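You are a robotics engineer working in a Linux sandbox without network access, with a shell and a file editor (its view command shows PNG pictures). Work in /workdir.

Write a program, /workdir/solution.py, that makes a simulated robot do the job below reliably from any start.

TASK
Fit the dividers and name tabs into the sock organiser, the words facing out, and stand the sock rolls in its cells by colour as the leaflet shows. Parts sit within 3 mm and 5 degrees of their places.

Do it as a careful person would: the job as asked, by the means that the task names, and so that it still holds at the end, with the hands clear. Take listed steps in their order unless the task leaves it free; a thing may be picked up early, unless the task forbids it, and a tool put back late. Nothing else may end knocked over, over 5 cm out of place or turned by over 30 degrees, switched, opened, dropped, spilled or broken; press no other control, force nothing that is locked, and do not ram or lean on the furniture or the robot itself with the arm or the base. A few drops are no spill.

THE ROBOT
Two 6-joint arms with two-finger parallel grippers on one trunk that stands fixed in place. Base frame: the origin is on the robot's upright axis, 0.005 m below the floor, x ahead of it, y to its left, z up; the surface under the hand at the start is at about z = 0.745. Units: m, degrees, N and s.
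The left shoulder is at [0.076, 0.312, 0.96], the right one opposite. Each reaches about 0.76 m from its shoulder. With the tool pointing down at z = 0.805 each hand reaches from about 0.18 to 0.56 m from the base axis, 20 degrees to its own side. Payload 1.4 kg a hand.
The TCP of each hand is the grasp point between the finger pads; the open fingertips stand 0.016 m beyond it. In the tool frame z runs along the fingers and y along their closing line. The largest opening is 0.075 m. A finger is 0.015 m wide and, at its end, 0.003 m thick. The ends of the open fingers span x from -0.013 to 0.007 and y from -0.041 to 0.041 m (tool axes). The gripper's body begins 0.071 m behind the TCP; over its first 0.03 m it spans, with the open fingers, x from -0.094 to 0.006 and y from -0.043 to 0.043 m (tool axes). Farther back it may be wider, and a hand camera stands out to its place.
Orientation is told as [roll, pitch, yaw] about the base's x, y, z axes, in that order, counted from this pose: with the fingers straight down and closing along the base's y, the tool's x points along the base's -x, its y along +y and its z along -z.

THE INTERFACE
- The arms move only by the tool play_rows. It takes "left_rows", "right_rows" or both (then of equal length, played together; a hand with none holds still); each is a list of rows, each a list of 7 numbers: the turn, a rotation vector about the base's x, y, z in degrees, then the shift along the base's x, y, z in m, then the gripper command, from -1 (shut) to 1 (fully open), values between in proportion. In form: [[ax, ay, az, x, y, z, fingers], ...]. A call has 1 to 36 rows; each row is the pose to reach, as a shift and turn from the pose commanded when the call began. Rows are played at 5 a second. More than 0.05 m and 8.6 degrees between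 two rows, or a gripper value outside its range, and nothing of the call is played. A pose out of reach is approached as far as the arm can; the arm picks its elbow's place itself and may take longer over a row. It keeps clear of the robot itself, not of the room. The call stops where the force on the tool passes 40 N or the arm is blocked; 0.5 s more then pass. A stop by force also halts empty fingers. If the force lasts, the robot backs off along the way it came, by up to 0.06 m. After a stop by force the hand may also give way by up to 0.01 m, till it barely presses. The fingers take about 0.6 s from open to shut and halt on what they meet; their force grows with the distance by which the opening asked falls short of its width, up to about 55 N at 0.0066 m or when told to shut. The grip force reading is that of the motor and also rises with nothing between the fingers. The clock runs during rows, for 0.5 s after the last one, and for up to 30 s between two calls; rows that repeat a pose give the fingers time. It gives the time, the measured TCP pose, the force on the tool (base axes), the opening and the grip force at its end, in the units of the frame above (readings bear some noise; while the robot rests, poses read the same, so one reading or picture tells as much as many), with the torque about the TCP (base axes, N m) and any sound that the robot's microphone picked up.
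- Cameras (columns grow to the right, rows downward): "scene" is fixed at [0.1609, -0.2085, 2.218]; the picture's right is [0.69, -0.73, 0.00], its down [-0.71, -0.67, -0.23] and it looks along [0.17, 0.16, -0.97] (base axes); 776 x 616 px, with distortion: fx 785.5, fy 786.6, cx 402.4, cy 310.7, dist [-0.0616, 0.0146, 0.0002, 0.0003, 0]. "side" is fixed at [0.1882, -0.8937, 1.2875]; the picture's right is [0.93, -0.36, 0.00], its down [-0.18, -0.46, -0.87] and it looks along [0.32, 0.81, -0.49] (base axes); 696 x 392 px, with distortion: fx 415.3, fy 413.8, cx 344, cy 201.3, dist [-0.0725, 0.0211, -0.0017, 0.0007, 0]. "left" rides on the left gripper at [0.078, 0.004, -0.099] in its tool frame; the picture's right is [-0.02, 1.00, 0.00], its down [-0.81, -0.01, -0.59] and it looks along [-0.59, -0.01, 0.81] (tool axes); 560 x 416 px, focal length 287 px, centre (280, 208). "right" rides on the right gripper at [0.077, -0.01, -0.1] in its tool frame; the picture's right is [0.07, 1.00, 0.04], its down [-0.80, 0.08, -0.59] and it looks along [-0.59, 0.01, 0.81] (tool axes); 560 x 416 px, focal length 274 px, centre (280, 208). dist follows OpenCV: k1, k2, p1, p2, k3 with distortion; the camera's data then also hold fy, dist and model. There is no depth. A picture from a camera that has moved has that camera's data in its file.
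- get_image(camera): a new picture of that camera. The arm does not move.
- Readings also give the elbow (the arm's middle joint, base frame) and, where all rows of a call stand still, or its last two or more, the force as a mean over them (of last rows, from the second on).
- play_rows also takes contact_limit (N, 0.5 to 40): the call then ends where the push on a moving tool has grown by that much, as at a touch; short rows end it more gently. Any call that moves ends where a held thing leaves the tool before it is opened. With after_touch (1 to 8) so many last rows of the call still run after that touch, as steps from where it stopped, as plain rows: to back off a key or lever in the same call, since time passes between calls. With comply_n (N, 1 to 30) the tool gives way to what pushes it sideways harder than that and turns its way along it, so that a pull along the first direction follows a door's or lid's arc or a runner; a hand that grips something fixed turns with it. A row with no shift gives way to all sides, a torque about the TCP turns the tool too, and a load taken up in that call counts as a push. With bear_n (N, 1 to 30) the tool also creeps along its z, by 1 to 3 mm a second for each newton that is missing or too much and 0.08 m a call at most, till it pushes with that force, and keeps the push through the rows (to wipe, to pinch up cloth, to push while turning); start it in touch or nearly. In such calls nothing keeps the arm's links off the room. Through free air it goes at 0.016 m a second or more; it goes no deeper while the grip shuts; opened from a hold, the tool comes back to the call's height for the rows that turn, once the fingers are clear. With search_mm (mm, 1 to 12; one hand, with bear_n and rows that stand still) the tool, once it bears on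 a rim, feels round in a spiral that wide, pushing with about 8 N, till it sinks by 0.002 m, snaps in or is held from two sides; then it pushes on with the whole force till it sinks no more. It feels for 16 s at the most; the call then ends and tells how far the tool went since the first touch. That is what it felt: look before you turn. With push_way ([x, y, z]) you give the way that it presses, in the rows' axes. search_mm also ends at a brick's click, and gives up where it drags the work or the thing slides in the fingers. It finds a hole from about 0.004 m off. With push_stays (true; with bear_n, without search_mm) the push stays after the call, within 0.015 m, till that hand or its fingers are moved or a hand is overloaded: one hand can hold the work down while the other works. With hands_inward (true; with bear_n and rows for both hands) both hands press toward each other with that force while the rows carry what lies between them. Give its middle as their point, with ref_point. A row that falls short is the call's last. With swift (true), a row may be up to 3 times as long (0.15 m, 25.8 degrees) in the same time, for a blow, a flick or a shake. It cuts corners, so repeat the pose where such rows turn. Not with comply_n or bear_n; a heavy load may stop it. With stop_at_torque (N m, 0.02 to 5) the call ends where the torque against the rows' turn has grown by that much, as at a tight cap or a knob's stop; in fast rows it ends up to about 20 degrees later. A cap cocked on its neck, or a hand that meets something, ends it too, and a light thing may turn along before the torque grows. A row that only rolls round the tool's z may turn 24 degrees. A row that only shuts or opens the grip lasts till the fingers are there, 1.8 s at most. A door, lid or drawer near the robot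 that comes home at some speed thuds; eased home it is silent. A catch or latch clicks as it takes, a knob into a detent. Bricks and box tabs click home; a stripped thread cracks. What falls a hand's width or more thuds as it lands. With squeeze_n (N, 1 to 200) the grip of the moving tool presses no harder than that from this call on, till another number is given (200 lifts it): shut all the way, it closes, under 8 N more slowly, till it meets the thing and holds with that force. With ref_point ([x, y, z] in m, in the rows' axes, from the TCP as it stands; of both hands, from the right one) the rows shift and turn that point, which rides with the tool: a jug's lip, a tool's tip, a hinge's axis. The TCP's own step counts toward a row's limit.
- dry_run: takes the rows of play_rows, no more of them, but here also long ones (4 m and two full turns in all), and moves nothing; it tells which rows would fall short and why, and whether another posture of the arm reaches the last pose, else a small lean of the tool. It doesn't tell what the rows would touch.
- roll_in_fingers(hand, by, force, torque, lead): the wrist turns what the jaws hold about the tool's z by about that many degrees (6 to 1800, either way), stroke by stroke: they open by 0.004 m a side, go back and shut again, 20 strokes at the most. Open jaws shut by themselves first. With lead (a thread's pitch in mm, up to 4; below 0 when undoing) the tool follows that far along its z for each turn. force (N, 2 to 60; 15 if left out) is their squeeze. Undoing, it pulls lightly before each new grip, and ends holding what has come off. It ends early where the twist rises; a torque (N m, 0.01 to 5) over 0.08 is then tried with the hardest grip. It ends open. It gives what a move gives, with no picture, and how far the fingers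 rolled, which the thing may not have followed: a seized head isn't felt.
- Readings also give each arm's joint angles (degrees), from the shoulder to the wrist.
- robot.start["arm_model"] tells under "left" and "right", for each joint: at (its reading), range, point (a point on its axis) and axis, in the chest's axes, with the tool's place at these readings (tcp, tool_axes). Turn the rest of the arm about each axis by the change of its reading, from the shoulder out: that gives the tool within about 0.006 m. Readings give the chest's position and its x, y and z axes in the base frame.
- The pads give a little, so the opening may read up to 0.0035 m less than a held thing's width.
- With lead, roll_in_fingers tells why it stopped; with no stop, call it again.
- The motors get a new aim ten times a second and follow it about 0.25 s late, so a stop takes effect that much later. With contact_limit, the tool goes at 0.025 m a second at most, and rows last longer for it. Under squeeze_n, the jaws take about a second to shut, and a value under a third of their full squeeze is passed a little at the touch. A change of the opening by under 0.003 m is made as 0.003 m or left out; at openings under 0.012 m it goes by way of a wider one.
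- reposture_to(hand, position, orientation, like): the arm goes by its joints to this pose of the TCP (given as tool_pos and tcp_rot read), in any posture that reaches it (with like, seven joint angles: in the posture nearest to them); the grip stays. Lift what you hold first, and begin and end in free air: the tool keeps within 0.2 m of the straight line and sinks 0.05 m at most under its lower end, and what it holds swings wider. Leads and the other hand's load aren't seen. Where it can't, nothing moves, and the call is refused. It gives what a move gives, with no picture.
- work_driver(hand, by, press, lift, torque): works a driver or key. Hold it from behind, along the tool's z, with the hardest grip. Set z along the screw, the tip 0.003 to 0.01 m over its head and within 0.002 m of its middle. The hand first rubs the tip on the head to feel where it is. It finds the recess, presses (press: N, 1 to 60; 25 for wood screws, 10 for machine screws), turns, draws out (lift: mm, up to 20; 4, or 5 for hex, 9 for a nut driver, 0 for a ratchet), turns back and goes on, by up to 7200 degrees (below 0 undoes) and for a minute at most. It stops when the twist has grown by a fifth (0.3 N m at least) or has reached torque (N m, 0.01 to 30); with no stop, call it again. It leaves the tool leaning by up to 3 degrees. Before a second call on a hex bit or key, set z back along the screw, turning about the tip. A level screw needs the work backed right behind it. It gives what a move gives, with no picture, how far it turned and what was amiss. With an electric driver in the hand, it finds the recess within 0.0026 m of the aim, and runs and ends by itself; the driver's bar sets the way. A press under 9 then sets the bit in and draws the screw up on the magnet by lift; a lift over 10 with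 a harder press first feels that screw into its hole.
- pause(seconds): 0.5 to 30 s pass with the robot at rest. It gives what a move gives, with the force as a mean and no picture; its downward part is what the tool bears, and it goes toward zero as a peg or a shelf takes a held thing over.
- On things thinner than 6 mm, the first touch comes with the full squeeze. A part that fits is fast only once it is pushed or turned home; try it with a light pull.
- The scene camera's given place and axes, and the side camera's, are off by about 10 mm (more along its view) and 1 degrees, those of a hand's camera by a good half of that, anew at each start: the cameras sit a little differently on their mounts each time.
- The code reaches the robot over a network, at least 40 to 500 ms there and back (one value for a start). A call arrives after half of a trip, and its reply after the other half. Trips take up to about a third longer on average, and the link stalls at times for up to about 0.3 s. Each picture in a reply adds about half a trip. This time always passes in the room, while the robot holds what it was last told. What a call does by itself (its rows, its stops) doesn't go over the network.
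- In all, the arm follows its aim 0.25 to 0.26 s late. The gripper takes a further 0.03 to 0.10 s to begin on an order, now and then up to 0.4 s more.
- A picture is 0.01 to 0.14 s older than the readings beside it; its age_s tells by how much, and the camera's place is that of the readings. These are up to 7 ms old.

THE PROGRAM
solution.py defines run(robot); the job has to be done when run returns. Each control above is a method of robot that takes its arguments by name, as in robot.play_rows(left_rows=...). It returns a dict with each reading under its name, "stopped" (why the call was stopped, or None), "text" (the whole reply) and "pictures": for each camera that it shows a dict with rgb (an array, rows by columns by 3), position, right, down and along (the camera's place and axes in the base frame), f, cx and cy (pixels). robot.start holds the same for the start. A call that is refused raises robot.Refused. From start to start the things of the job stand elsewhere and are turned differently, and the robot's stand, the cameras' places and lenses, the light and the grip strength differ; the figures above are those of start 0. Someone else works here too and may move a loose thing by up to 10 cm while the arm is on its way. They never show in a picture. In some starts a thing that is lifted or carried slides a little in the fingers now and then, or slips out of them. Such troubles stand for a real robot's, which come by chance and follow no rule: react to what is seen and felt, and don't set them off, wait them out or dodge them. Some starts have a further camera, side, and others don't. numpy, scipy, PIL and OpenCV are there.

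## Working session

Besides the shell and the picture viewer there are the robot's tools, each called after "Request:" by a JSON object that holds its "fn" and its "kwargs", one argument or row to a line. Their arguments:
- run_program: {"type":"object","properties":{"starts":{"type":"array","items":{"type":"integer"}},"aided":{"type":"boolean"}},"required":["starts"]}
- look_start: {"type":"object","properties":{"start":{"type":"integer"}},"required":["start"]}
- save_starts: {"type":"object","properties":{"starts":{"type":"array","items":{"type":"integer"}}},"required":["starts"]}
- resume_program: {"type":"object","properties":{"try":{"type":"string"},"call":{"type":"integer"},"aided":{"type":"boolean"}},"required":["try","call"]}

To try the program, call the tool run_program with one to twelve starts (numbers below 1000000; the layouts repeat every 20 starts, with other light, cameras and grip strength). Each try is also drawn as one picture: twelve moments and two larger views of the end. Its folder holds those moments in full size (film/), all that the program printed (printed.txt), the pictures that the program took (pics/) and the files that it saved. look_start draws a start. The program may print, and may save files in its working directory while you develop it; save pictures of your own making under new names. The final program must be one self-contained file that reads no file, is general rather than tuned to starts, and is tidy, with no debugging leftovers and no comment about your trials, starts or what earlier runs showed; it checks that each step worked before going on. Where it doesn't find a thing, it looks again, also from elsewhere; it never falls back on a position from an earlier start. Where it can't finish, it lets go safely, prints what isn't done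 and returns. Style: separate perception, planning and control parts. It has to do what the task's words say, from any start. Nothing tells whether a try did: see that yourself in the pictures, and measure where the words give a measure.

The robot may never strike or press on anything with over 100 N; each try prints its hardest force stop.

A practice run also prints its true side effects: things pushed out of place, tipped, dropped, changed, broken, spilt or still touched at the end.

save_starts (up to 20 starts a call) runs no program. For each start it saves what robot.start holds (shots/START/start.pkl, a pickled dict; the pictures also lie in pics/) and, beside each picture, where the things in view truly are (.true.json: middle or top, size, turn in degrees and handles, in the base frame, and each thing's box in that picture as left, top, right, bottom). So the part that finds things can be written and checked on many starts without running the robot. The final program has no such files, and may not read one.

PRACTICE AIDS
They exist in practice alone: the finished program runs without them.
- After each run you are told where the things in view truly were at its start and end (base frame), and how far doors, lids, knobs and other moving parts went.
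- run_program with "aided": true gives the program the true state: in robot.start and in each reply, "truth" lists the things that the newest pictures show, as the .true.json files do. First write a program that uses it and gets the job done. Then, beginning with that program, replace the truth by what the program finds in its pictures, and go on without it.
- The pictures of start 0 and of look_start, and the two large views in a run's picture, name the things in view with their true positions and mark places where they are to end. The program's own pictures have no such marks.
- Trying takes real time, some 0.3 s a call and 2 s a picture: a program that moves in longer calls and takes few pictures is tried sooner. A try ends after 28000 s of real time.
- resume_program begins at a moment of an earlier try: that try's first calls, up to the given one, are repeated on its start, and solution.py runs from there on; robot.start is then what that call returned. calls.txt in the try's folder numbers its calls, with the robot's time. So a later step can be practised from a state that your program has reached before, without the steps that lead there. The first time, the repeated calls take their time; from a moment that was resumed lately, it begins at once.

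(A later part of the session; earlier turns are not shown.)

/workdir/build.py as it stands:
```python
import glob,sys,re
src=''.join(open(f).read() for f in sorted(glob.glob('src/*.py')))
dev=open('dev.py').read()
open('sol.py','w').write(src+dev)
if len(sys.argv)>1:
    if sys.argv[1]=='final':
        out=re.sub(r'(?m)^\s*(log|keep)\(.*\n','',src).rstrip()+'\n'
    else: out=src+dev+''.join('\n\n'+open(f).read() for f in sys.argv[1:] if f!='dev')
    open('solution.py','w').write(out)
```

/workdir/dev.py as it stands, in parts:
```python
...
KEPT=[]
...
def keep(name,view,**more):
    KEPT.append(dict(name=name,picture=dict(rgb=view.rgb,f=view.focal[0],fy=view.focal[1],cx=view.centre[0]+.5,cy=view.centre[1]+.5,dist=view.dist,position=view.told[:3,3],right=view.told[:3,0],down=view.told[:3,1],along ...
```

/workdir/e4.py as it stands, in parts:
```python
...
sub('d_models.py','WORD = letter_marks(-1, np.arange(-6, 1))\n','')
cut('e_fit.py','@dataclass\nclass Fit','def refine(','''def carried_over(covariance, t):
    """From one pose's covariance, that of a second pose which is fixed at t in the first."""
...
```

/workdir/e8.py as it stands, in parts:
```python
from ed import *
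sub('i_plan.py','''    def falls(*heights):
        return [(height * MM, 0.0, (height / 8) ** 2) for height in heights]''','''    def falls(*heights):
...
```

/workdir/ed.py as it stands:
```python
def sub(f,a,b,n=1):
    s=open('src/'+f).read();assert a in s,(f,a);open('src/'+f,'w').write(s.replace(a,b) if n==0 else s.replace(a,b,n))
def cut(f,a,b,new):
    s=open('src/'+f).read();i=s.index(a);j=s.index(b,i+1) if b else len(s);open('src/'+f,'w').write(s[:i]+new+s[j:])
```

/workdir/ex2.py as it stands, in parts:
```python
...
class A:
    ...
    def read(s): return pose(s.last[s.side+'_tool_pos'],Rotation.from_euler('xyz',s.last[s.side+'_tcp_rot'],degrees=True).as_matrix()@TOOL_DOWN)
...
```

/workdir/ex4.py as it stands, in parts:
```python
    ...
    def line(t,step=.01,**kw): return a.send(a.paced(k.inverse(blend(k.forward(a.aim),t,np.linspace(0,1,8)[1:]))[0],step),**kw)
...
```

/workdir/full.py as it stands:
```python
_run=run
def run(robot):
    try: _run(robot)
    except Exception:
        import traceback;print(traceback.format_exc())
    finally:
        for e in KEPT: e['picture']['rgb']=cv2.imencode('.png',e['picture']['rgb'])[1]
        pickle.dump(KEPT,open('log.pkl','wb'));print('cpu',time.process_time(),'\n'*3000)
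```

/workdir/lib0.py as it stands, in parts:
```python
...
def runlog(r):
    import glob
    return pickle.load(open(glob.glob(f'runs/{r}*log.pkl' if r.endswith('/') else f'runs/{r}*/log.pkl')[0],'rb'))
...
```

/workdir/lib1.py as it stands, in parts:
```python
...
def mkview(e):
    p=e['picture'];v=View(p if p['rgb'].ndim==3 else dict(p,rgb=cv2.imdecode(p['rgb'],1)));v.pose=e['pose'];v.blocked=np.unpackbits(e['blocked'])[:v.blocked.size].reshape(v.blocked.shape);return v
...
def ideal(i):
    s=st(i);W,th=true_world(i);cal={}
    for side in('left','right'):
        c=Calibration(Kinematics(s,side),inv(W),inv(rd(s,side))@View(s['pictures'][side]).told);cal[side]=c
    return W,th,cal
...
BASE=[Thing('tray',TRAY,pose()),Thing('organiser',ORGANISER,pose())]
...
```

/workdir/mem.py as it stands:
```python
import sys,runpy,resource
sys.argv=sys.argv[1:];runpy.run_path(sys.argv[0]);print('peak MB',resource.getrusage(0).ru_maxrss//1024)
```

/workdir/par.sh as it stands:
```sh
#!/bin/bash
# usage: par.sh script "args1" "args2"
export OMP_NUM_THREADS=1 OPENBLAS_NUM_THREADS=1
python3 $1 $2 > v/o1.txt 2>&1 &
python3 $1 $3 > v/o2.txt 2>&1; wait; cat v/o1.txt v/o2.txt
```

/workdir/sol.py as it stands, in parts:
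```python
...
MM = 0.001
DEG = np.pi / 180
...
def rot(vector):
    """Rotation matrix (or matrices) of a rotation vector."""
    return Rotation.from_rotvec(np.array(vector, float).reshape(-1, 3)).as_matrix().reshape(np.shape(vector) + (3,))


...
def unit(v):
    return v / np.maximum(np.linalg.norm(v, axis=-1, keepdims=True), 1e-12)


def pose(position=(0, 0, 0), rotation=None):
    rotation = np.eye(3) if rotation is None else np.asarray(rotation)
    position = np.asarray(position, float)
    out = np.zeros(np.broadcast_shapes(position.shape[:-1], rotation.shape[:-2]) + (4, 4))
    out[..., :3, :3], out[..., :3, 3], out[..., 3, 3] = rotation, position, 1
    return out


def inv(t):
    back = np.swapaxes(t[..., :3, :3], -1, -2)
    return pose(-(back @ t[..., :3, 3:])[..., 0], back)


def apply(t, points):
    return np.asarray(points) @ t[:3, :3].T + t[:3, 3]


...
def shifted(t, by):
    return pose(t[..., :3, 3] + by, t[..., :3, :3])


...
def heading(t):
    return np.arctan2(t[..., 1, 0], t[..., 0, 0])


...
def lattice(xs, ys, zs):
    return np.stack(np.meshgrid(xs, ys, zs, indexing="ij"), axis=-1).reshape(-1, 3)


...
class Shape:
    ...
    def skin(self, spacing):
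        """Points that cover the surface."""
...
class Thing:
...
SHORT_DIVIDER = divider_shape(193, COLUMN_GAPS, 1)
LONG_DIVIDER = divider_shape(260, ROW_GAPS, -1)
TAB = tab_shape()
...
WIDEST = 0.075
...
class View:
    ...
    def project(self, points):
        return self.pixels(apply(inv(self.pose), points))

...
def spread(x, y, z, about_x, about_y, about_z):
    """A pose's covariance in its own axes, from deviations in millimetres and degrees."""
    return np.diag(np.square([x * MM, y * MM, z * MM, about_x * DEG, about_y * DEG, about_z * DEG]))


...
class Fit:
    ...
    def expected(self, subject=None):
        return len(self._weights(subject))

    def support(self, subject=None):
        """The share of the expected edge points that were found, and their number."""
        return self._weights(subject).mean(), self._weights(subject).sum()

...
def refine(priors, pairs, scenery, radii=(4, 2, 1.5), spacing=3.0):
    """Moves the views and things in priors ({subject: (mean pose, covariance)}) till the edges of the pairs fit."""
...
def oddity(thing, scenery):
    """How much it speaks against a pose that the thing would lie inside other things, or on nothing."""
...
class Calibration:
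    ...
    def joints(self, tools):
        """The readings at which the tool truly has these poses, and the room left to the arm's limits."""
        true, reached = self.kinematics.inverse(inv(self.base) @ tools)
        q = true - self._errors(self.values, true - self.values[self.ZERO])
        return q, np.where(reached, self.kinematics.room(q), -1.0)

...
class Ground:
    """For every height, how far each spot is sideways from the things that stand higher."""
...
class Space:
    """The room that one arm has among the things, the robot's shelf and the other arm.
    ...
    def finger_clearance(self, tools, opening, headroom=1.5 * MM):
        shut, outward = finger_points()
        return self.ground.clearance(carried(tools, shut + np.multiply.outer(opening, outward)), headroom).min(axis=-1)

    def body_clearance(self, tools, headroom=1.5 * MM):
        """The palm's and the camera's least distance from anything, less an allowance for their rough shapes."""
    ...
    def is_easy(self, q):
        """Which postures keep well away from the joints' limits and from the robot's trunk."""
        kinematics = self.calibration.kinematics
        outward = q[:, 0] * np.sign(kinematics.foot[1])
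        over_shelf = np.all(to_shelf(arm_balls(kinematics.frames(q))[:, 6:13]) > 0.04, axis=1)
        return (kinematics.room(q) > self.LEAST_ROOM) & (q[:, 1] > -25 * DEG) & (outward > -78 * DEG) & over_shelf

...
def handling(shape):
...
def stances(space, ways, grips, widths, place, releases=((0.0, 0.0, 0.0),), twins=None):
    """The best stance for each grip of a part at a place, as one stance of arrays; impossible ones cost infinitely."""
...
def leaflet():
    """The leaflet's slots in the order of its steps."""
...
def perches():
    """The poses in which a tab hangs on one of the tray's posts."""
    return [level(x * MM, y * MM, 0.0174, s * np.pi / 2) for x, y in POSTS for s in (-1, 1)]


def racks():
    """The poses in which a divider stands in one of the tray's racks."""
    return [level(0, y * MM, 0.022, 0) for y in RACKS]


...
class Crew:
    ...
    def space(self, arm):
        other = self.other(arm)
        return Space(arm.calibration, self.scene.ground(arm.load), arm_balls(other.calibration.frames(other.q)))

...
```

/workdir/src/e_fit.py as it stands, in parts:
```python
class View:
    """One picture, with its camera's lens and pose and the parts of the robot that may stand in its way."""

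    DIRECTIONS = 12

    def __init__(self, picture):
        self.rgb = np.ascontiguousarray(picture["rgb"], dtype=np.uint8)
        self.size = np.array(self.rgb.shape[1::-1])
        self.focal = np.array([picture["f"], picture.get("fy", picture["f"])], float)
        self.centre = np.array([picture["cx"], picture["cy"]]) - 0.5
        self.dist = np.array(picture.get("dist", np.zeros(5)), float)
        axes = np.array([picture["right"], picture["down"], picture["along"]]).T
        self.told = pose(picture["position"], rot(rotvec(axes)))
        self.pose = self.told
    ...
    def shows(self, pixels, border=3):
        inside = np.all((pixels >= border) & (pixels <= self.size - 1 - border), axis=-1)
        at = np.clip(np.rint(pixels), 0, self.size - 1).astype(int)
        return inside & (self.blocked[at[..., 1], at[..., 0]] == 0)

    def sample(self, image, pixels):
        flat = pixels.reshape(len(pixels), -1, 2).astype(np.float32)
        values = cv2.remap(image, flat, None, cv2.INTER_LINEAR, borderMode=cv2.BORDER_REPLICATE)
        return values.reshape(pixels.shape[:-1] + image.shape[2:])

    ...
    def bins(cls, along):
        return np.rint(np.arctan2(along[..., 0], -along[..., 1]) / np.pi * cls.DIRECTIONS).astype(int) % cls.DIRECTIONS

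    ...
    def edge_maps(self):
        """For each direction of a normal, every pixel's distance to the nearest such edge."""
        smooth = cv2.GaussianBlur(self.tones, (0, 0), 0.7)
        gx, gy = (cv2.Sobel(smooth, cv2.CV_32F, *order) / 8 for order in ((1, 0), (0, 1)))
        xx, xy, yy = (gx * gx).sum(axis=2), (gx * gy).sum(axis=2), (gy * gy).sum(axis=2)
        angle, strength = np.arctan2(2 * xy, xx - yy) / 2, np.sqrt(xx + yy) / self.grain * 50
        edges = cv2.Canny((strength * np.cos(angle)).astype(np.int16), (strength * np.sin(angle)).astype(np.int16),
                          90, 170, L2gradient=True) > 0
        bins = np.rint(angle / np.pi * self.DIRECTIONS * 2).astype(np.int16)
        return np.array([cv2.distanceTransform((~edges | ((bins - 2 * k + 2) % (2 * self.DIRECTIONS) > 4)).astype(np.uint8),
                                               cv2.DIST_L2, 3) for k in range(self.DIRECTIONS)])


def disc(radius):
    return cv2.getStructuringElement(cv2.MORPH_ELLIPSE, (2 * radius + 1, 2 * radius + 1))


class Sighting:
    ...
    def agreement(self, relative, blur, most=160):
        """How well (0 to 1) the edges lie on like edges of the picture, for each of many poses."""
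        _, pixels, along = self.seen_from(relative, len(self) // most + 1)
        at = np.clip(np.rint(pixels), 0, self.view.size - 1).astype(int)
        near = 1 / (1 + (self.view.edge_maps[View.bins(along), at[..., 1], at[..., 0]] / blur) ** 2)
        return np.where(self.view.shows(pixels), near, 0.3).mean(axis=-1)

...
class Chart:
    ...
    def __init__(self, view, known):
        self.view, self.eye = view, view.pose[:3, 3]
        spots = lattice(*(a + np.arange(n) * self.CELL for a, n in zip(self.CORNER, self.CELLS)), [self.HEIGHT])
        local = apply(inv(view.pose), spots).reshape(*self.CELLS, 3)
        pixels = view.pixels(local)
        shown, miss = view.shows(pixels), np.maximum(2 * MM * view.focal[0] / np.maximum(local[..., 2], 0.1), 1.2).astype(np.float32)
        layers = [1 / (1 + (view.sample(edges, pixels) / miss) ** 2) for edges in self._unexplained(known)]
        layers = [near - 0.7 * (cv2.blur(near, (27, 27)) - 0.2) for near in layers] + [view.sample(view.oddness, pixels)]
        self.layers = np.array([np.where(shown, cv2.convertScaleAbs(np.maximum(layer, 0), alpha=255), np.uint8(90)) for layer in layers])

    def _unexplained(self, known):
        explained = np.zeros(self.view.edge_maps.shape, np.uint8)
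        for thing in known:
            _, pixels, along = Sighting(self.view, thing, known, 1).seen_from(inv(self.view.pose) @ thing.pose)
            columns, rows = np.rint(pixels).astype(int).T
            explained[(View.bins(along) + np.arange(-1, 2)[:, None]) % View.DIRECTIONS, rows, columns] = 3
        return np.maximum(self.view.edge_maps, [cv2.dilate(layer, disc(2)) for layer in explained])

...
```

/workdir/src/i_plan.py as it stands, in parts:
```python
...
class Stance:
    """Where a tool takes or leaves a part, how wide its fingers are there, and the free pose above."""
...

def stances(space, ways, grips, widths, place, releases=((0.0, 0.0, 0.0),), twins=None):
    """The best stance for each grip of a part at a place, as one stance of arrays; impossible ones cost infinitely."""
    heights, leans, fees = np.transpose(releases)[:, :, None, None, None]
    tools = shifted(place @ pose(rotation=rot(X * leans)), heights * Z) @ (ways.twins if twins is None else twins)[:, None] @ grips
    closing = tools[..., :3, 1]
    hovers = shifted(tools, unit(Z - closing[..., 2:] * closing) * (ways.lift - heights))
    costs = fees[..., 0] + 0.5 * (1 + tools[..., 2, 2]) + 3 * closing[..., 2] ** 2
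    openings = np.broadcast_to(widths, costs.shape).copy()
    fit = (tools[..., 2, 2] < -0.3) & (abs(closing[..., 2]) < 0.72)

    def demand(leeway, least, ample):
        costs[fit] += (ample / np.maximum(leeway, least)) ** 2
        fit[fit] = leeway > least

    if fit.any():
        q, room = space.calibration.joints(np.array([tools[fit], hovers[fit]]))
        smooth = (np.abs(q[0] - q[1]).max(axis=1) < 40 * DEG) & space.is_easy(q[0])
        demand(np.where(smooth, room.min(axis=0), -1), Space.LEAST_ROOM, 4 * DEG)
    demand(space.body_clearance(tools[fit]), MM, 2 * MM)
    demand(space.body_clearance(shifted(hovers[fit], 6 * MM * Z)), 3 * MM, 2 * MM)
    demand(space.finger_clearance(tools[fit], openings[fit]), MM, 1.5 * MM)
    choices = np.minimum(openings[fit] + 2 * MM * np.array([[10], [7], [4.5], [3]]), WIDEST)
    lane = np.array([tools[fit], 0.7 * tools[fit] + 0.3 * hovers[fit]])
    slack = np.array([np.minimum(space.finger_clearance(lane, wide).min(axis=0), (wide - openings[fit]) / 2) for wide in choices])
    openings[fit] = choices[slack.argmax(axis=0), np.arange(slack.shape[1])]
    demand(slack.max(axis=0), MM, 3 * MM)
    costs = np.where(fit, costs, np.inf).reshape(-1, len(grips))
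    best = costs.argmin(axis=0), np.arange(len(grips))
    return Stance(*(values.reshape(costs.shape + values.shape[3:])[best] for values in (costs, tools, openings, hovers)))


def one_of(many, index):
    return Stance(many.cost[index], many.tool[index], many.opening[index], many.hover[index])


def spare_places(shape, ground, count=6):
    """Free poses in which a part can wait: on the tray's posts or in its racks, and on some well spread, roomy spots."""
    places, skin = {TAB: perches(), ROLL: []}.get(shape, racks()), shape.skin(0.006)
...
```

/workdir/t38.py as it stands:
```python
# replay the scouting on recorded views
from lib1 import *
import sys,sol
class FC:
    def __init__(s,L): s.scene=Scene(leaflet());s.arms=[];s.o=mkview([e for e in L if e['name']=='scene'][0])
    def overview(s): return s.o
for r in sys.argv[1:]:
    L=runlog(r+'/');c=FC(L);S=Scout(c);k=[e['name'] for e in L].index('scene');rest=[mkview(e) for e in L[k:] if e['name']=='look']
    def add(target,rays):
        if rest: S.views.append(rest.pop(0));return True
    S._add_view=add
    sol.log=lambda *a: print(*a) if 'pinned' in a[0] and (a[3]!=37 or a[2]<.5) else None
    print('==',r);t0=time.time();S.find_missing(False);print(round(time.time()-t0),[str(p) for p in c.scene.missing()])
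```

```bash
cd /workdir && awk '/== green name tab/{c++} c==1||c==2' runs/018_start103/printed.txt | grep -v "lead\|settle 0" | head -75 | cut -c1-200; cat zoom.py show.py
```

```text
== green name tab before the right column t 596.5 115.66 cpu 161
plan green name tab 2.29 floor 1.62 right hand [-133. -412.   10.] [-136.  -67.   44.] costs [0.21 0.85] open [56. 56.] tilt [28. 45.] drop 6
      look 86 right 0.7 442 [  0.7  441.76   0.     0.  ] [ 0.48  0.06  0.07 -0.06 -0.06 -0.08]
      track 0 33 0.69 [ 0.69 67.48] [ 0.15  0.03 -0.07  0.18  0.03 -0.39]
      track 1 36 0.78 [ 0.78 76.82] [ 0.1   0.24 -0.65  2.53  0.45 -0.63]
   settle 1 [0.3 0.9] [0.5 0.2 0.8]
   stage [0.4 1.1] [3.2, -1.6, -0.4]
   stage [1.  0.7] [3.2, -3.0, -1.4]
   shut 0.0353 26.8 [ 1.6 -1.1]
      look 87 right 0.63 746 [  0.64 421.56   0.61 324.09] [-0.22 -0.06  0.35 -0.09 -0.01  0.08]
      look 88 left 0.57 495 [  0.54 144.53   0.58 350.1 ] [-0.76 -0.47 -0.3  -0.1  -0.02 -0.1 ]
      track 0 28 0.57 [ 0.58 60.31  0.52 12.94] [ 1.69 -0.82 -0.86  0.07  0.07  0.47]
      track 1 33 0.62 [ 0.67 70.63  0.5  19.92] [-3.05 -0.23  5.16  0.13 12.55  0.19]
   load True [  4.41   0.44  -4.5   -0.09 -12.47  -0.25] 0.0353
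   leave [ 0.99  5.08 56.    6.  ]
   settle 3 [0.5 0.1] [-0.  -0.3  0.5]
      look 89 right 0.63 680 [  0.6  393.02   0.66 287.02] [-0.62 -0.56  0.35 -0.09  0.    0.01]
      look 90 left 0.57 490 [  0.54 139.04   0.58 350.5 ] [-0.71 -0.38 -0.31 -0.08  0.   -0.08]
      track 0 36 0.56 [ 0.69 87.46  0.17  7.43] [ 0.52  0.16  1.06  0.09  0.12 -0.87]
      track 1 34 0.66 [ 0.79 69.13  0.39 18.1 ] [-3.94  0.14  5.05  0.36 15.7  -0.82]
   load True [-0.6   0.35 -1.51 -0.08 -0.04  0.86] 0.035
   leave [ 1.02  1.9  56.    6.  ]
   settle 1 [ 0.7 -0.6] [-0.1 -0.2  0.6]
   stage [ 1.1 -0.7] [0.5, -0.4, 1.0]
   stage [ 2.2 -0.9] [0.9, 0.4, 0.0]
   stage [1.1 4.8] [1.6, -1.3, 2.1]
!! held up [1.6 4.4] 4.411941045409567
      look 91 right 0.65 686 [  0.62 408.36   0.71 278.06] [-0.83 -0.18  0.08 -0.07  0.   -0.06]
      look 92 left 0.57 492 [  0.54 145.11   0.58 346.6 ] [-0.53 -0.54 -0.21 -0.09 -0.01 -0.09]
      track 0 30 0.53 [ 0.67 85.41  0.1   4.39] [ 0.44  0.37  0.03 -0.15  0.81  0.16]
      track 1 26 0.59 [ 0.62 54.69  0.51 24.93] [-3.12  0.13  3.63 -0.84 10.27 -0.05]
   load True [-0.4   0.3  -0.11  0.13 -0.75 -0.12] 0.035
   leave [ 1.03  0.9  56.    6.  ]
   settle 1 [0.8 1.6] [-0.2 -0.3  0.3]
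   stage [ 1.6 -1.4] [0.2, 0.3, 1.6]
   stage [ 1.1 -1.7] [1.1, 0.1, 1.1]
   stage [ 1.2 -0.9] [0.1, 0.0, 1.3]
   stage [0.5 4.4] [-0.3, 1.0, 2.3]
   settle 3 [2.4 3.7] [-1.3 -1.5 -2.9]
      look 93 right 0.6 684 [  0.6  392.95   0.61 291.13] [ 0.04 -0.21 -0.53 -0.04  0.14 -0.01]
      look 94 left 0.58 488 [  0.56 149.04   0.58 339.16] [-0.64 -0.5  -0.35 -0.09  0.02 -0.07]
      track 0 -35 0.16 [ 0.11 15.09  0.29 15.29] [-1.81  0.67 -1.77 -0.01 -0.1   0.4 ]
      track 1 24 0.5 [ 0.66 69.06  0.31 15.02] [ 1.69 -0.75 20.94  0.25 17.54  1.68]
   placed True [  0.75   1.69  20.94 -17.54   0.25   1.68]
== green name tab before the right column t 656.7 7.01 cpu 165
plan green name tab 1.28 floor 1.63 left hand [-134.  -68.   65.] [-136.  -67.   44.] costs [0.46 0.39] open [34.6 34.6] tilt [25. 20.] drop 0
      look 95 left 0.55 595 [  0.54 360.88   0.55 233.97] [-0.1  -0.01 -0.89  0.11  0.07 -0.09]
      track 0 -3 0.01 [ 0.33 41.15] [-1.3  -1.14  0.2  -0.02  0.1  -1.58]
      track 1 -13 0.2 [ 0.25 25.94] [-1.87 -2.03 -0.03 -0.27  0.94 -3.12]
Setback: the green name tab is no longer where it was.
      look 97 right 0.64 769 [  0.63 394.48   0.66 374.34] [-0.01 -0.86 -0.71  0.14 -0.01 -0.16]
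      look 98 right 0.76 420 [  0.77 126.16   0.75 293.73] [-0.87 -0.31 -1.06 -0.07  0.19  0.1 ]
      look 99 right 0.62 696 [  0.62 411.6    0.63 284.28] [ 0.57  0.91 -0.47  0.08  0.05  0.14]
   pinned 4 -0.0 24 [-152.2  -86.6    9.8] [-93.  60. -78.]
      look 100 right 0.67 712 [  0.71 493.25   0.6  219.06] [-0.58  0.22 -0.08  0.13 -0.13 -0.1 ]
   pinned 4 -0.25 24 [-188.4  -62.9   -0. ] [   8.  107. -133.]
   pinned 4 0.24 24 [-206.6  -97.6    6.3] [-74.  75. -65.]
   pinned 4 0.27 24 [-163.7  -33.4   13.6] [  2.  -1. -89.]
   pinned 4 -0.08 24 [-146.1    4.6   13. ] [-22.  15. -89.]
   pinned 4 0.24 24 [-104.3 -114.2   19.8] [  8. 164. -61.]
   tints yellow:42/0.53 teal:-158/0.49 pink:-22/0.34 teal:-156/0.52 white:-110/0.20 blue:-124/0.45 blue:-130/0.47 pink:-21/0.34 white:-93/0.11 yellow:40/0.63 red:1/0.55 red:-0/0.53
   tints orange:18/0.70 yellow:38/0.71
      look 102 right 0.69 704 [  0.72 310.84   0.66 392.93] [ 0.28  0.1  -0.64  0.15 -0.1   0.12]
      look 103 right 0.66 862 [  0.7  459.1    0.63 403.21] [-0.36  1.15 -0.45 -0.17  0.05  0.03]
      look 104 right 0.76 429 [  0.83 134.36   0.74 294.52] [-0.81 -0.66 -0.23 -0.1   0.15  0.06]
      look 105 right 0.69 629 [  0.74 305.96   0.65 322.82] [-1.38 -0.75  0.83 -0.07 -0.03 -0.24]
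      look 106 left 0.5 228 [  0.52 118.51   0.48 109.33] [-0.78  1.21 -0.96 -0.07 -0.2  -0.2 ]
      look 107 left 0.48 200 [  0.51 118.96   0.44  80.63] [-1.    0.57  1.21 -0.09 -0.09 -0.03]
      look 108 left 0.5 257 [  0.48 120.14   0.52 137.16] [-0.55 -0.79  0.02  0.07  0.15  0.01]
      look 109 left 0.47 229 [  0.47 150.97   0.47  77.7 ] [ 0.28 -0.11  0.29 -0.05 -0.04  0.06]
   pinned 3 0.37 24 [300.7  40.3   8.6] [44. 53. 72.]
      look 110 left 0.49 253 [  0.48 188.67   0.51  64.54] [-0.08  0.06 -0.42  0.08  0.13 -0.07]
      look 111 left 0.41 128 [  0.42 108.58   0.36  19.54] [ 0.39  0.2  -0.32  0.06  0.03 -0.02]
      look 112 left 0.59 176 [  0.59 155.     0.54  21.15] [ 0.11 -0.01  0.24 -0.06 -0.24 -0.1 ]
      look 113 left 0.67 250 [  0.73 204.88   0.47  45.5 ] [-0.2  -0.16 -0.39  0.11  0.01  0.02]
# zoom.py RUN mm out n[:x,y,z | :side] ...   crop around the tool of a side (default: the picture's own) or a point; parts of the NEXT entry are drawn with suffix +
from lib1 import *
import sys
L=runlog(sys.argv[1]+'/');mm=float(sys.argv[2]);out=int(sys.argv[3]);ims=[];at=None
for a in sys.argv[4:]:
    n,_,w=a.partition(':');d=n.count('+');n=int(n.strip('+'));e=L[n];v=mkview(e);at=w or at or e['side']
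    p=np.array(eval(at))*MM if ',' in at else apply([x for x in L[:n+1] if x.get('side')==at][-1]['tool'],(0,0,.012))
    P=parts(L[n+d-1]) if d else [];B=[BASE[0],Thing('o',ORGANISER,e['org'])]
    im=cropdraw(v,p,P,B+P,mm,out);cv2.putText(im,a[:8],(3,14),0,.5,(255,255,0));ims.append(im)
save('a.png',grid(ims,min(len(ims),1400//out)))
from lib1 import *
import sys
L=runlog(sys.argv[1]);k=float(sys.argv[2]);ims=[]
for n in sys.argv[3:]:
    e=L[int(n.rstrip('r'))];v=mkview(e);P=parts(e) if 'parts' in e else []
    im=draw(v,[] if n.endswith('r') else P,BASE+P,k);cv2.putText(im,n+' '+e.get('side',''),(3,14),0,.5,(255,255,0));ims.append(im)
save('a.png',grid(ims,min(len(ims),max(1,int(3.1/k)))))
```

```bash
cd /workdir && python3 zoom.py 018_start103 40 340 87+:right 88+:right 91+:right 92+:right 93:-136,-67,50 94:-136,-67,50 95:-136,-67,50 86:right
```

```text
(no output)
```

View /workdir/v/a.png

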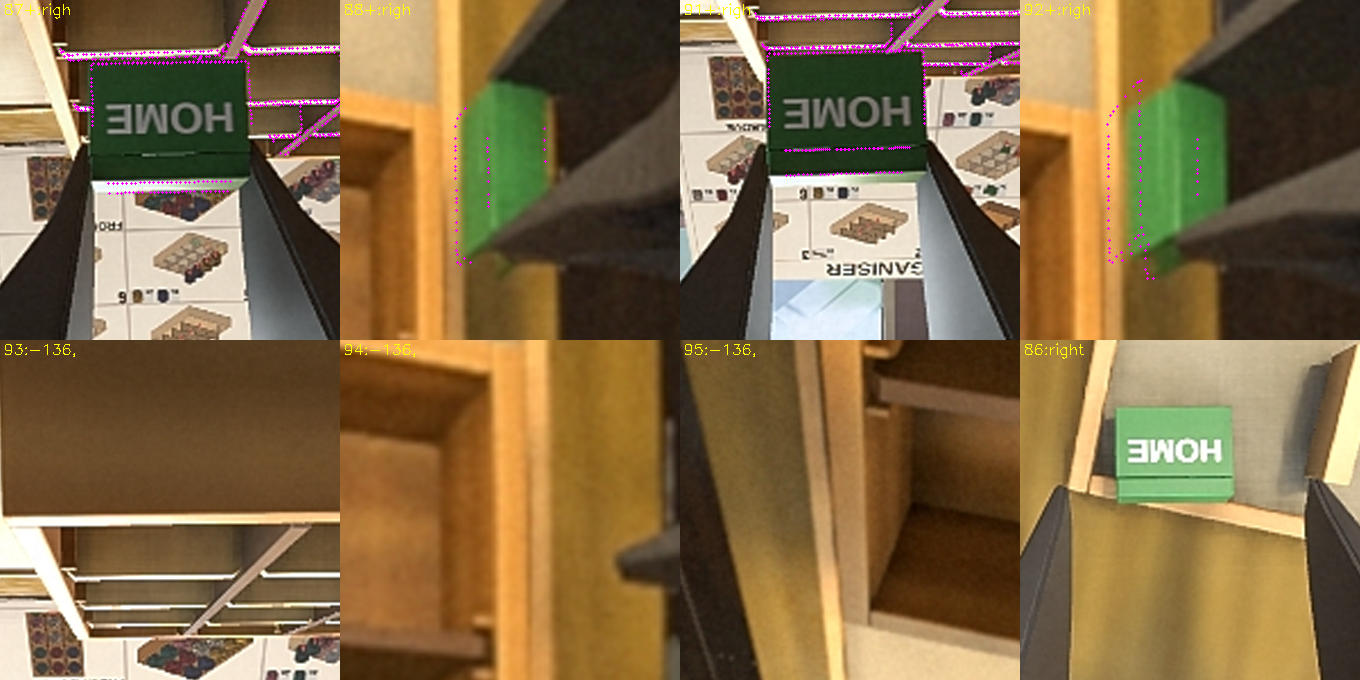

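```bash
cd /workdir && python3 build.py && cat > t44.py <<'E'
# feasibility of face grips (B) and end grips (A) at the wall and at the posts
from lib1 import *
import sol,sys
sol.log=lambda *a:None
w=handling(TAB);B=w.widths<.02
for i in map(int,sys.argv[1:]):
    W,th,cal=ideal(i);sl=leaflet();g=Ground(BASE+[Thing('d',s.shape,s.pose) for s in sl[:5]]);line=''
    for k,P in enumerate([s.pose for s in sl[5:8]]+perches()):
        c=np.array([stances(Space(cal[a],g),w,w.grips,w.widths,P).cost+w.weakness for a in cal])
        line+=f" {c[0,B].min():.1f},{c[1,B].min():.1f}" if k<3 else f" B{c[:,B].min():.1f}/A{c[:,~B].min():.1f}"
        if k==2: line+=' |'
    print(i,W[:3,3].round(3),round(heading(W)/DEG),line.replace('inf','-'),flush=True)
E
./par.sh t44.py "0 1 2 3 4 5 6 7 8 9" "10 11 12 13 14 15 16 17 18 19"
```

```text
0 [ 0.49 -0.01  0.75] -6  0.8,0.8 0.8,0.8 0.8,0.8 | B0.8/A- B0.8/A- B0.8/A- B0.8/A- B0.8/A- B0.8/A-
1 [ 0.36 -0.07  0.74] -7  0.8,0.8 0.9,0.9 -,- | B0.8/A- B0.8/A- B0.8/A- B0.8/A- B0.8/A- B0.8/A-
2 [0.44 0.07 0.74] -4  0.8,0.8 0.8,0.8 0.8,0.8 | B0.8/A- B0.8/A- B0.8/A- B0.8/A- B0.8/A- B0.8/A-
3 [0.49 0.08 0.75] 2  0.8,0.8 0.8,0.8 0.8,0.8 | B0.8/A- B0.8/A- B0.8/A- B0.8/A- B-/A- B-/A-
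4 [0.4  0.09 0.75] 5  0.8,0.8 0.8,0.8 0.8,0.8 | B0.8/A- B0.8/A- B0.8/A- B0.8/A- B0.8/A- B0.8/A-
5 [ 0.51 -0.01  0.75] -6  0.8,0.8 0.8,0.8 0.8,0.8 | B0.8/A- B0.8/A- B0.8/A- B0.8/A- B0.9/A- B0.9/A-
6 [0.43 0.02 0.74] -1  0.8,0.8 0.8,0.8 0.8,0.8 | B0.8/A- B0.8/A- B0.8/A- B0.8/A- B0.8/A- B0.8/A-
7 [0.45 0.02 0.74] 0  0.8,0.8 0.8,0.8 0.8,0.8 | B0.8/A- B0.8/A- B0.8/A- B0.8/A- B0.8/A- B0.8/A-
8 [0.45 0.06 0.75] -6  0.8,0.8 0.8,0.8 0.8,0.8 | B0.8/A- B0.8/A- B0.8/A- B0.8/A- B0.8/A- B0.8/A-
9 [0.45 0.03 0.74] 7  0.8,0.8 0.8,0.8 0.8,0.8 | B0.8/A- B0.8/A- B0.8/A- B0.8/A- B0.9/A- B0.9/A-
10 [0.41 0.1  0.75] 6  0.8,0.8 0.8,0.8 0.8,0.8 | B0.8/A- B0.8/A- B0.8/A- B0.8/A- B0.8/A- B0.8/A-
11 [0.52 0.02 0.74] 2  0.8,0.8 0.8,0.8 0.8,0.8 | B0.8/A- B0.8/A- B0.8/A- B0.8/A- B-/A- B-/A-
12 [0.43 0.08 0.74] -2  0.8,0.8 0.8,0.8 0.8,0.8 | B0.8/A- B0.8/A- B0.8/A- B0.8/A- B0.8/A- B0.8/A-
13 [0.45 0.02 0.75] 0  0.8,0.8 0.8,0.8 0.8,0.8 | B0.8/A- B0.8/A- B0.8/A- B0.8/A- B0.8/A- B0.8/A-
14 [ 0.42 -0.04  0.75] 6  0.8,0.8 0.8,0.8 0.8,0.8 | B0.8/A- B0.8/A- B0.8/A- B0.8/A- B0.8/A- B0.8/A-
15 [0.43 0.02 0.74] -2  0.8,0.8 0.8,0.8 0.8,0.8 | B0.8/A- B0.8/A- B0.8/A- B0.8/A- B0.8/A- B0.8/A-
16 [ 0.39 -0.01  0.74] -2  0.8,0.8 0.8,0.8 0.8,0.8 | B0.8/A- B0.8/A- B0.8/A- B0.8/A- B0.8/A- B0.8/A-
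17 [0.43 0.07 0.75] -2  0.8,0.8 0.8,0.8 0.8,0.8 | B0.8/A- B0.8/A- B0.8/A- B0.8/A- B0.8/A- B0.8/A-
18 [0.5  0.02 0.75] 2  0.8,0.8 0.8,0.8 0.8,0.8 | B0.8/A- B0.8/A- B0.8/A- B0.8/A- B-/A- B-/A-
19 [0.48 0.06 0.74] -1  0.8,0.8 0.8,0.8 0.8,0.8 | B0.8/A- B0.8/A- B0.8/A- B0.8/A- B0.9/A- B0.9/A-
```

```bash
cd /workdir && cp -r src v/src_018 && cat > e9.py <<'E'
from ed import *
# memory
sub('e_fit.py','''    DIRECTIONS = 12
''','''    DIRECTIONS = 12
    EIGHTHS = np.arange(256, dtype=np.float32) / 8
''')
sub('e_fit.py','''every pixel's distance to the nearest such edge."""''','''every pixel's distance to the nearest such edge, in eighths of a pixel."""''')
cut('e_fit.py','''        return np.array([cv2.distanceTransform((~edges''','''

def disc''','''        others = (~edges | ((bins - 2 * k + 2) % (2 * self.DIRECTIONS) > 4) for k in range(self.DIRECTIONS))
        return np.array([cv2.convertScaleAbs(cv2.distanceTransform(mask.astype(np.uint8), cv2.DIST_L2, 3), alpha=8) for mask in others])
''')
sub('e_fit.py','''        near = 1 / (1 + (self.view.edge_maps[View.bins(along), at[..., 1], at[..., 0]] / blur) ** 2)
''','''        near = (1 / (1 + (View.EIGHTHS / blur) ** 2))[self.view.edge_maps[View.bins(along), at[..., 1], at[..., 0]]]
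''')
cut('e_fit.py','''        spots = lattice(*(a + np.arange(n)''','''    def _unexplained''','''        spots = lattice(*(a + np.arange(n) * self.CELL for a, n in zip(self.CORNER, self.CELLS)), [self.HEIGHT])
        spots = apply(inv(view.pose), spots).reshape(*self.CELLS, 3).astype(np.float32)
        pixels = view.pixels(spots).astype(np.float32)
        shown, miss = view.shows(pixels), 8 * np.maximum(np.float32(2 * MM * view.focal[0]) / np.maximum(spots[..., 2], 0.1), 1.2)
        nearness = (1 / (1 + (view.sample(edges, pixels) / miss) ** 2) for edges in self._unexplained(known))
        layers = itertools.chain((near - 0.7 * (cv2.blur(near, (27, 27)) - 0.2) for near in nearness), [view.sample(view.oddness, pixels)])
        self.layers = np.array([np.where(shown, cv2.convertScaleAbs(np.maximum(layer, 0), alpha=255), np.uint8(90)) for layer in layers])

''')
sub('e_fit.py','rows, columns] = 3','rows, columns] = 3 * 8')
cut('i_plan.py','def stances(','def one_of','''def stances(space, ways, grips, widths, place, releases=((0.0, 0.0, 0.0),), twins=None):
    """The best stance for each grip of a part at a place, as one stance of arrays; impossible ones cost infinitely."""
    heights, leans, fees = np.transpose(releases)[:, :, None, None, None]
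    tools = shifted(place @ pose(rotation=rot(X * leans)), heights * Z) @ (ways.twins if twins is None else twins)[:, None] @ grips
    closing = tools[..., :3, 1]
    hovers = shifted(tools, unit(Z - closing[..., 2:] * closing) * (ways.lift - heights))
    costs = fees[..., 0] + 0.5 * (1 + tools[..., 2, 2]) + 3 * closing[..., 2] ** 2
    costs[(tools[..., 2, 2] > -0.3) | (abs(closing[..., 2]) > 0.72)] = np.inf
    openings = np.broadcast_to(widths, costs.shape).copy()

    def joint_room(some):
        q, room = space.calibration.joints(np.array([tools[some], hovers[some]]))
        return np.where((np.abs(q[0] - q[1]).max(axis=1) < 40 * DEG) & space.is_easy(q[0]), room.min(axis=0), -1)

    def open_fingers(some):
        choices = np.minimum(openings[some] + 2 * MM * np.array([[10], [7], [4.5], [3]]), WIDEST)
        lane = np.array([tools[some], 0.7 * tools[some] + 0.3 * hovers[some]])
        slack = np.array([np.minimum(space.finger_clearance(lane, wide).min(axis=0), (wide - openings[some]) / 2) for wide in choices])
        openings[some] = choices[slack.argmax(axis=0), np.arange(slack.shape[1])]
        return slack.max(axis=0)

    demands = [(joint_room, Space.LEAST_ROOM, 4 * DEG),
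               (lambda some: space.body_clearance(tools[some]), MM, 2 * MM),
               (lambda some: space.body_clearance(shifted(hovers[some], 6 * MM * Z)), 3 * MM, 2 * MM),
               (lambda some: space.finger_clearance(tools[some], openings[some]), MM, 1.5 * MM),
               (open_fingers, MM, 3 * MM)]
    for measure, least, ample in demands:
        left = np.argwhere(np.isfinite(costs))
        for first in range(0, len(left), 300):
            batch = tuple(left[first:first + 300].T)
            leeway = measure(batch)
            costs[batch] += np.where(leeway > least, (ample / np.maximum(leeway, least)) ** 2, np.inf)
    best = costs.reshape(-1, len(grips)).argmin(axis=0), np.arange(len(grips))
    return Stance(*(values.reshape((-1, len(grips)) + values.shape[3:])[best] for values in (costs, tools, openings, hovers)))


''')
s=open('dev.py').read().replace("rgb=view.rgb,","rgb=cv2.imencode('.png',view.rgb)[1],");open('dev.py','w').write(s)
s=open('full.py').read().replace("        for e in KEPT: e['picture']['rgb']=cv2.imencode('.png',e['picture']['rgb'])[1]\n","        import resource;print('peak MB',resource.getrusage(0).ru_maxrss//1024)\n");open('full.py','w').write(s)
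E
python3 e9.py && python3 build.py && ./par.sh mem.py "t38.py 016_start1" "t26.py 1"; ls -la runs/018_start103/ runs/018_start103/pics | head -20
```

```text
== 016_start1
   pinned 3 0.5 98 [  33.5 -332.7   22.1] [-180.    0.   -0.]
   pinned 3 0.58 98 [  18.7 -186.9   22.6] [ 0.  0. -1.]
   pinned 3 0.63 98 [  -0.1 -248.9   22.7] [0. 0. 0.]
   pinned 3 0.59 131 [   0.5 -291.    22.4] [ 0.  0. -0.]
   pinned 3 -1.13 98 [ -31.9 -332.5   22.2] [-180.    0.    0.]
   pinned 4 -1.18 98 [  -0.3 -250.6   21.3] [ 1. -1.  2.]
   pinned 3 0.21 98 [  19.3 -182.    23.7] [-166.    1.    1.]
   pinned 3 0.66 98 [   0.  -164.6   22.6] [1. 0. 0.]
   pinned 4 0.65 24 [ -66.4 -384.4    9.2] [-30. -30.  85.]
   pinned 4 -0.28 24 [ -67.8 -385.     6. ] [ 95. 100.  41.]
   pinned 4 0.66 24 [  -0.  -390.1   17.8] [  0.   1. -90.]
   pinned 5 0.64 24 [  85.1 -390.    17.9] [  1.   0. -90.]
40 ['long divider']
peak MB 431
1 [ 0.36 -0.07] 37  r r r r r | FAIL FAIL r15/15d0>r50/40d6>r30/30d6 | l l l l l l l l r r l l
peak MB 236
runs/018_start103/:
total 113276
drwxr-xr-x  4 agent agent      4096 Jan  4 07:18 .
drwxr-xr-x 45 agent agent      4096 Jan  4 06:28 ..
-rw-r--r--  1 agent agent     22313 Jan  1  1970 calls.txt
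drwxr-xr-x  2 agent agent      4096 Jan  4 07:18 film
-rw-r--r--  1 agent agent   1472597 Jan  1  1970 film.png
-rw-r--r--  1 agent agent 114251260 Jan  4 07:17 log.pkl
drwxr-xr-x  2 agent agent     20480 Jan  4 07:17 pics
-rw-r--r--  1 agent agent     85272 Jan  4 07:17 printed.txt
-rw-r--r--  1 agent agent    115947 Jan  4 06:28 solution.py

runs/018_start103/pics:
total 104880
drwxr-xr-x 2 agent agent  20480 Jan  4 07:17 .
drwxr-xr-x 4 agent agent   4096 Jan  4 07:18 ..
-rw-r--r-- 1 agent agent    198 Jan  1  1970 000_left.json
-rw-r--r-- 1 agent agent 380253 Jan  1  1970 000_left.png
-rw-r--r-- 1 agent agent    198 Jan  1  1970 000_right.json
-rw-r--r-- 1 agent agent 351523 Jan  1  1970 000_right.png
```

```bash
cd /workdir && sed -i "s/sol.log=lambda \*a: print(\*a) if 'pinned' in a\[0\] and (a\[3\]!=37 or a\[2\]<.5) else None/sol.log=lambda *a: print(*a) if 'again' in a[0] or 'pinned' in a[0] and (a[3]!=37 or a[2]<.5) else None/" t38.py && python3 t38.py 016_start1; grep -n "pinned\|again" runs/018_start10[356]/printed.txt runs/017*/printed.txt | grep " 98 \| 131 " | cut -c10-110 | head -60
```

```text
== 016_start1
   pinned 3 0.5 98 [  33.5 -332.7   22.1] [-180.    0.   -0.]
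   pinned 3 0.58 98 [  18.7 -186.9   22.6] [ 0.  0. -1.]
   pinned 3 0.63 98 [  -0.1 -248.9   22.7] [0. 0. 0.]
   pinned 3 0.59 131 [   0.5 -291.    22.4] [ 0.  0. -0.]
   pinned 3 -1.13 98 [ -31.9 -332.5   22.2] [-180.    0.    0.]
   pinned 4 -1.18 98 [  -0.3 -250.6   21.3] [ 1. -1.  2.]
   pinned 3 0.21 98 [  19.3 -182.    23.7] [-166.    1.    1.]
   pinned 3 0.66 98 [   0.  -164.6   22.6] [1. 0. 0.]
   again 0.66 98 [   0.  -164.6   22.6] [1. 0. 0.]
   again 0.59 131 [   0.5 -291.    22.4] [ 0.  0. -0.]
   again 0.63 98 [  -0.1 -248.9   22.7] [0. 0. 0.]
   again 0.63 98 [  18.7 -186.9   22.6] [ 0.  0. -1.]
   again 0.55 98 [  33.3 -332.7   22.1] [-180.   -0.   -0.]
   pinned 4 0.65 24 [ -66.4 -384.4    9.2] [-30. -30.  85.]
   pinned 4 -0.28 24 [ -67.8 -385.     6. ] [ 95. 100.  41.]
   pinned 4 0.66 24 [  -0.  -390.1   17.8] [  0.   1. -90.]
   pinned 5 0.64 24 [  85.1 -390.    17.9] [  1.   0. -90.]
37 ['long divider']
start103/printed.txt:60:   pinned 3 0.73 98 [  -3.6 -182.9   22.1] [ 0.  0. -1.]
start103/printed.txt:63:   pinned 3 0.77 131 [  -0.1 -333.    22.1] [ 0. -0. -0.]
start103/printed.txt:65:   pinned 4 0.72 98 [  -6.  -230.7   22.1] [ 0.  0. -3.]
start103/printed.txt:67:   pinned 3 -1.7 98 [ -33.8 -332.5   21.8] [1. 0. 0.]
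start103/printed.txt:69:   pinned 3 0.8 98 [   0.  -206.6   22.1] [ 1. -0. -0.]
start103/printed.txt:71:   pinned 4 0.69 131 [   0.  -290.8   21.9] [-0. -0.  0.]
start103/printed.txt:72:   again 0.69 131 [   0.  -290.8   21.9] [-0.  0.  0.]
start103/printed.txt:73:   again 0.8 98 [   0.  -206.6   22.1] [ 1. -0. -0.]
start103/printed.txt:74:   again 0.73 98 [  -6.  -230.7   22.1] [ 0.  0. -3.]
start103/printed.txt:75:   again 0.77 131 [  -0.1 -333.    22.1] [ 0. -0. -0.]
start103/printed.txt:76:   again 0.79 98 [  -3.6 -182.9   22.1] [ 0.  0. -1.]
start105/printed.txt:56:   pinned 4 0.69 98 [  -0.1 -248.9   22. ] [0. 0. 0.]
start105/printed.txt:58:   pinned 4 0.71 98 [  -0.2 -164.8   22.2] [0. 0. 0.]
start105/printed.txt:60:   pinned 3 0.74 98 [  -0.1 -206.9   21.9] [0. 0. 0.]
start105/printed.txt:62:   pinned 3 0.7 131 [  -0.2 -290.9   22. ] [1. 0. 0.]
start105/printed.txt:65:   pinned 3 0.69 131 [  -0.1 -332.9   22. ] [0. 0. 0.]
start105/printed.txt:66:   again 0.69 131 [  -0.1 -332.9   22. ] [0. 0. 0.]
start105/printed.txt:67:   again 0.7 131 [  -0.2 -290.9   22. ] [1. 0. 0.]
start105/printed.txt:68:   again 0.74 98 [  -0.1 -206.9   21.9] [0. 0. 0.]
start105/printed.txt:69:   again 0.71 98 [  -0.2 -164.8   22.2] [0. 0. 0.]
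start105/printed.txt:70:   again 0.7 98 [  -0.1 -248.9   22. ] [0. 0. 0.]
start106/printed.txt:56:   pinned 3 0.64 98 [  -0.7 -206.9   22.5] [1. 0. 0.]
start106/printed.txt:58:   pinned 3 0.53 98 [ -34.4 -292.1   22.6] [177.  -0.  -0.]
start106/printed.txt:62:   pinned 2 0.61 98 [  -0.1 -164.8   22. ] [1. 0. 0.]
start106/printed.txt:64:   pinned 3 0.61 98 [  -0.4 -249.    22.7] [ 0.  0. -0.]
start106/printed.txt:69:   pinned 3 -0.63 98 [  24.8 -293.1   20.3] [174.   0.  -0.]
start106/printed.txt:71:   pinned 3 0.17 131 [ -4.6 -10.1  44.7] [64. 12. 10.]
start106/printed.txt:73:   pinned 3 -0.01 98 [  -1.  -202.2   22.5] [-168.   -0.    0.]
start106/printed.txt:77:   pinned 2 0.25 98 [-42.8 -92.1  61.9] [-120.   -3.    3.]
start106/printed.txt:79:   pinned 3 0.32 131 [-3.2 -6.4 65.8] [13.  1.  3.]
start106/printed.txt:80:   again 0.61 98 [  -0.4 -249.    22.8] [ 0. -0. -0.]
start106/printed.txt:81:   again 0.61 98 [  -0.1 -164.8   22. ] [ 1.  0. -0.]
start106/printed.txt:82:   again 0.59 98 [ -34.3 -292.1   22.7] [177.  -0.  -0.]
start106/printed.txt:83:   again 0.64 98 [  -0.7 -206.9   22.5] [1. 0. 0.]
start106/printed.txt:104:   pinned 4 0.56 131 [  -0.2 -333.2   22. ] [-1. -0.  0.]
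start106/printed.txt:109:   pinned 3 0.56 98 [  -0.4 -206.7   22.6] [ 0. -0. -0.]
start106/printed.txt:111:   pinned 4 0.6 131 [  -0.1 -291.2   22.1] [-1.  0. -0.]
start106/printed.txt:112:   again 0.6 131 [  -0.1 -291.2   22.1] [-1.  0. -0.]
start106/printed.txt:113:   again 0.56 98 [  -0.4 -206.7   22.6] [ 0. -0. -0.]
start106/printed.txt:114:   again 0.56 131 [  -0.2 -333.2   22. ] [-1. -0.  0.]
start17/printed.txt:54:   pinned 3 0.76 98 [  -6.5 -180.6   22.3] [ 0. -0. -0.]
start17/printed.txt:56:   pinned 4 0.69 98 [   0.3 -249.2   21.9] [-1. -0.  0.]
start17/printed.txt:58:   pinned 3 0.71 131 [   0.1 -291.    21.8] [-0. -0.  0.]
start17/printed.txt:60:   pinned 3 0.74 98 [  -1.1 -206.9   21.9] [ 0.  0. -0.]
start17/printed.txt:64:   pinned 3 -1.85 98 [ -37.6 -291.3   22.5] [-1. -0.  0.]
start17/printed.txt:66:   pinned 3 0.39 131 [  30.6 -232.3   26. ] [94. -0.  0.]
start17/printed.txt:68:   pinned 3 0.1 98 [  -6.4 -176.1   22.8] [-168.    0.   -1.]
start17/printed.txt:70:   pinned 3 0.03 98 [ -58.1 -204.4   30.9] [-172.   -0.   -1.]
start17/printed.txt:72:   pinned 3 -0.0 98 [   1.7 -185.5   23.8] [-176.   12.   -3.]
start17/printed.txt:74:   pinned 3 -0.15 98 [  -4.9 -266.8   18.5] [104.   6.   0.]
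start17/printed.txt:75:   again 0.74 98 [  -1.1 -206.9   21.9] [ 0.  1. -0.]
start17/printed.txt:76:   again 0.71 131 [   0.1 -291.    21.8] [-0. -0.  0.]
start17/printed.txt:77:   again 0.69 98 [   0.3 -249.2   21.9] [-1. -0.  0.]
start17/printed.txt:78:   again 0.76 98 [  -6.5 -180.6   22.3] [ 0. -0. -0.]
start17/printed.txt:95:   pinned 4 0.66 131 [  -0.3 -333.    22. ] [-0.  0.  0.]
start17/printed.txt:96:   again 0.66 131 [  -0.3 -333.    22. ] [-0.  0.  0.]
start2/printed.txt:55:   pinned 3 0.67 98 [  -0.  -206.8   21.9] [ 0. -0.  0.]
start2/printed.txt:57:   pinned 3 0.67 98 [  -9.5 -249.5   22. ] [-1.  0.  1.]
start2/printed.txt:60:   pinned 3 0.75 98 [  -1.  -144.4   22.4] [-0.  0.  7.]
start2/printed.txt:63:   pinned 3 0.71 131 [  -3.3 -314.    22.1] [0. 0. 1.]
```

```bash
cd /workdir && cat > t45.py <<'E'
from lib1 import *
L=runlog('016_start1/');k=[e['name'] for e in L].index('scene');V=[mkview(e) for e in L[k:]]
t=Thing('',LONG_DIVIDER,racks()[4]);sc=BASE+[Thing('',LONG_DIVIDER,racks()[3]),Thing('',SHORT_DIVIDER,racks()[2])]
s=Thing('',SHORT_DIVIDER,pose((.0333,-.3327,.022),rot(X*np.pi)))
for n,v in enumerate(V):
    if v.shows(v.project(apply(s.pose,s.shape.skin(.01)))).mean()>.8:
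        o=[]
        for x in t,s:
            f=refine({x:(x.pose,spread(1,1,1,1,1,1))},[(v,x)],sc);o+=[f.support()[0],f.expected(),oddity(x,sc)]
        print(n+k,v.pose[:3,3],np.array(o),v.shows(v.project(apply(t.pose,t.shape.skin(.01)))).mean())
E
python3 t45.py
```

```text
16 [0.16 0.03 1.43] [  0.75 149.     0.     0.71 118.     0.  ] 1.0
18 [0.03 0.44 0.15] [ 0.84 62.    0.    0.82 48.    0.  ] 1.0
24 [ 0.06 -0.1   0.18] [  0.53 184.     0.     0.51 138.     0.  ] 0.8534031413612565
25 [-0.02 -0.34  0.21] [  0.55 323.     0.     0.53 330.     0.  ] 0.7120418848167539
27 [-0.04 -0.35  0.2 ] [  0.54 460.     0.     0.5  322.     0.  ] 0.9633507853403142
30 [ 0.13 -0.39  0.2 ] [  0.64 258.     0.04   0.61 212.     0.04] 0.8586387434554974
31 [0.16 0.03 1.43] [  0.71 128.     0.04   0.69 100.     0.04] 1.0
```

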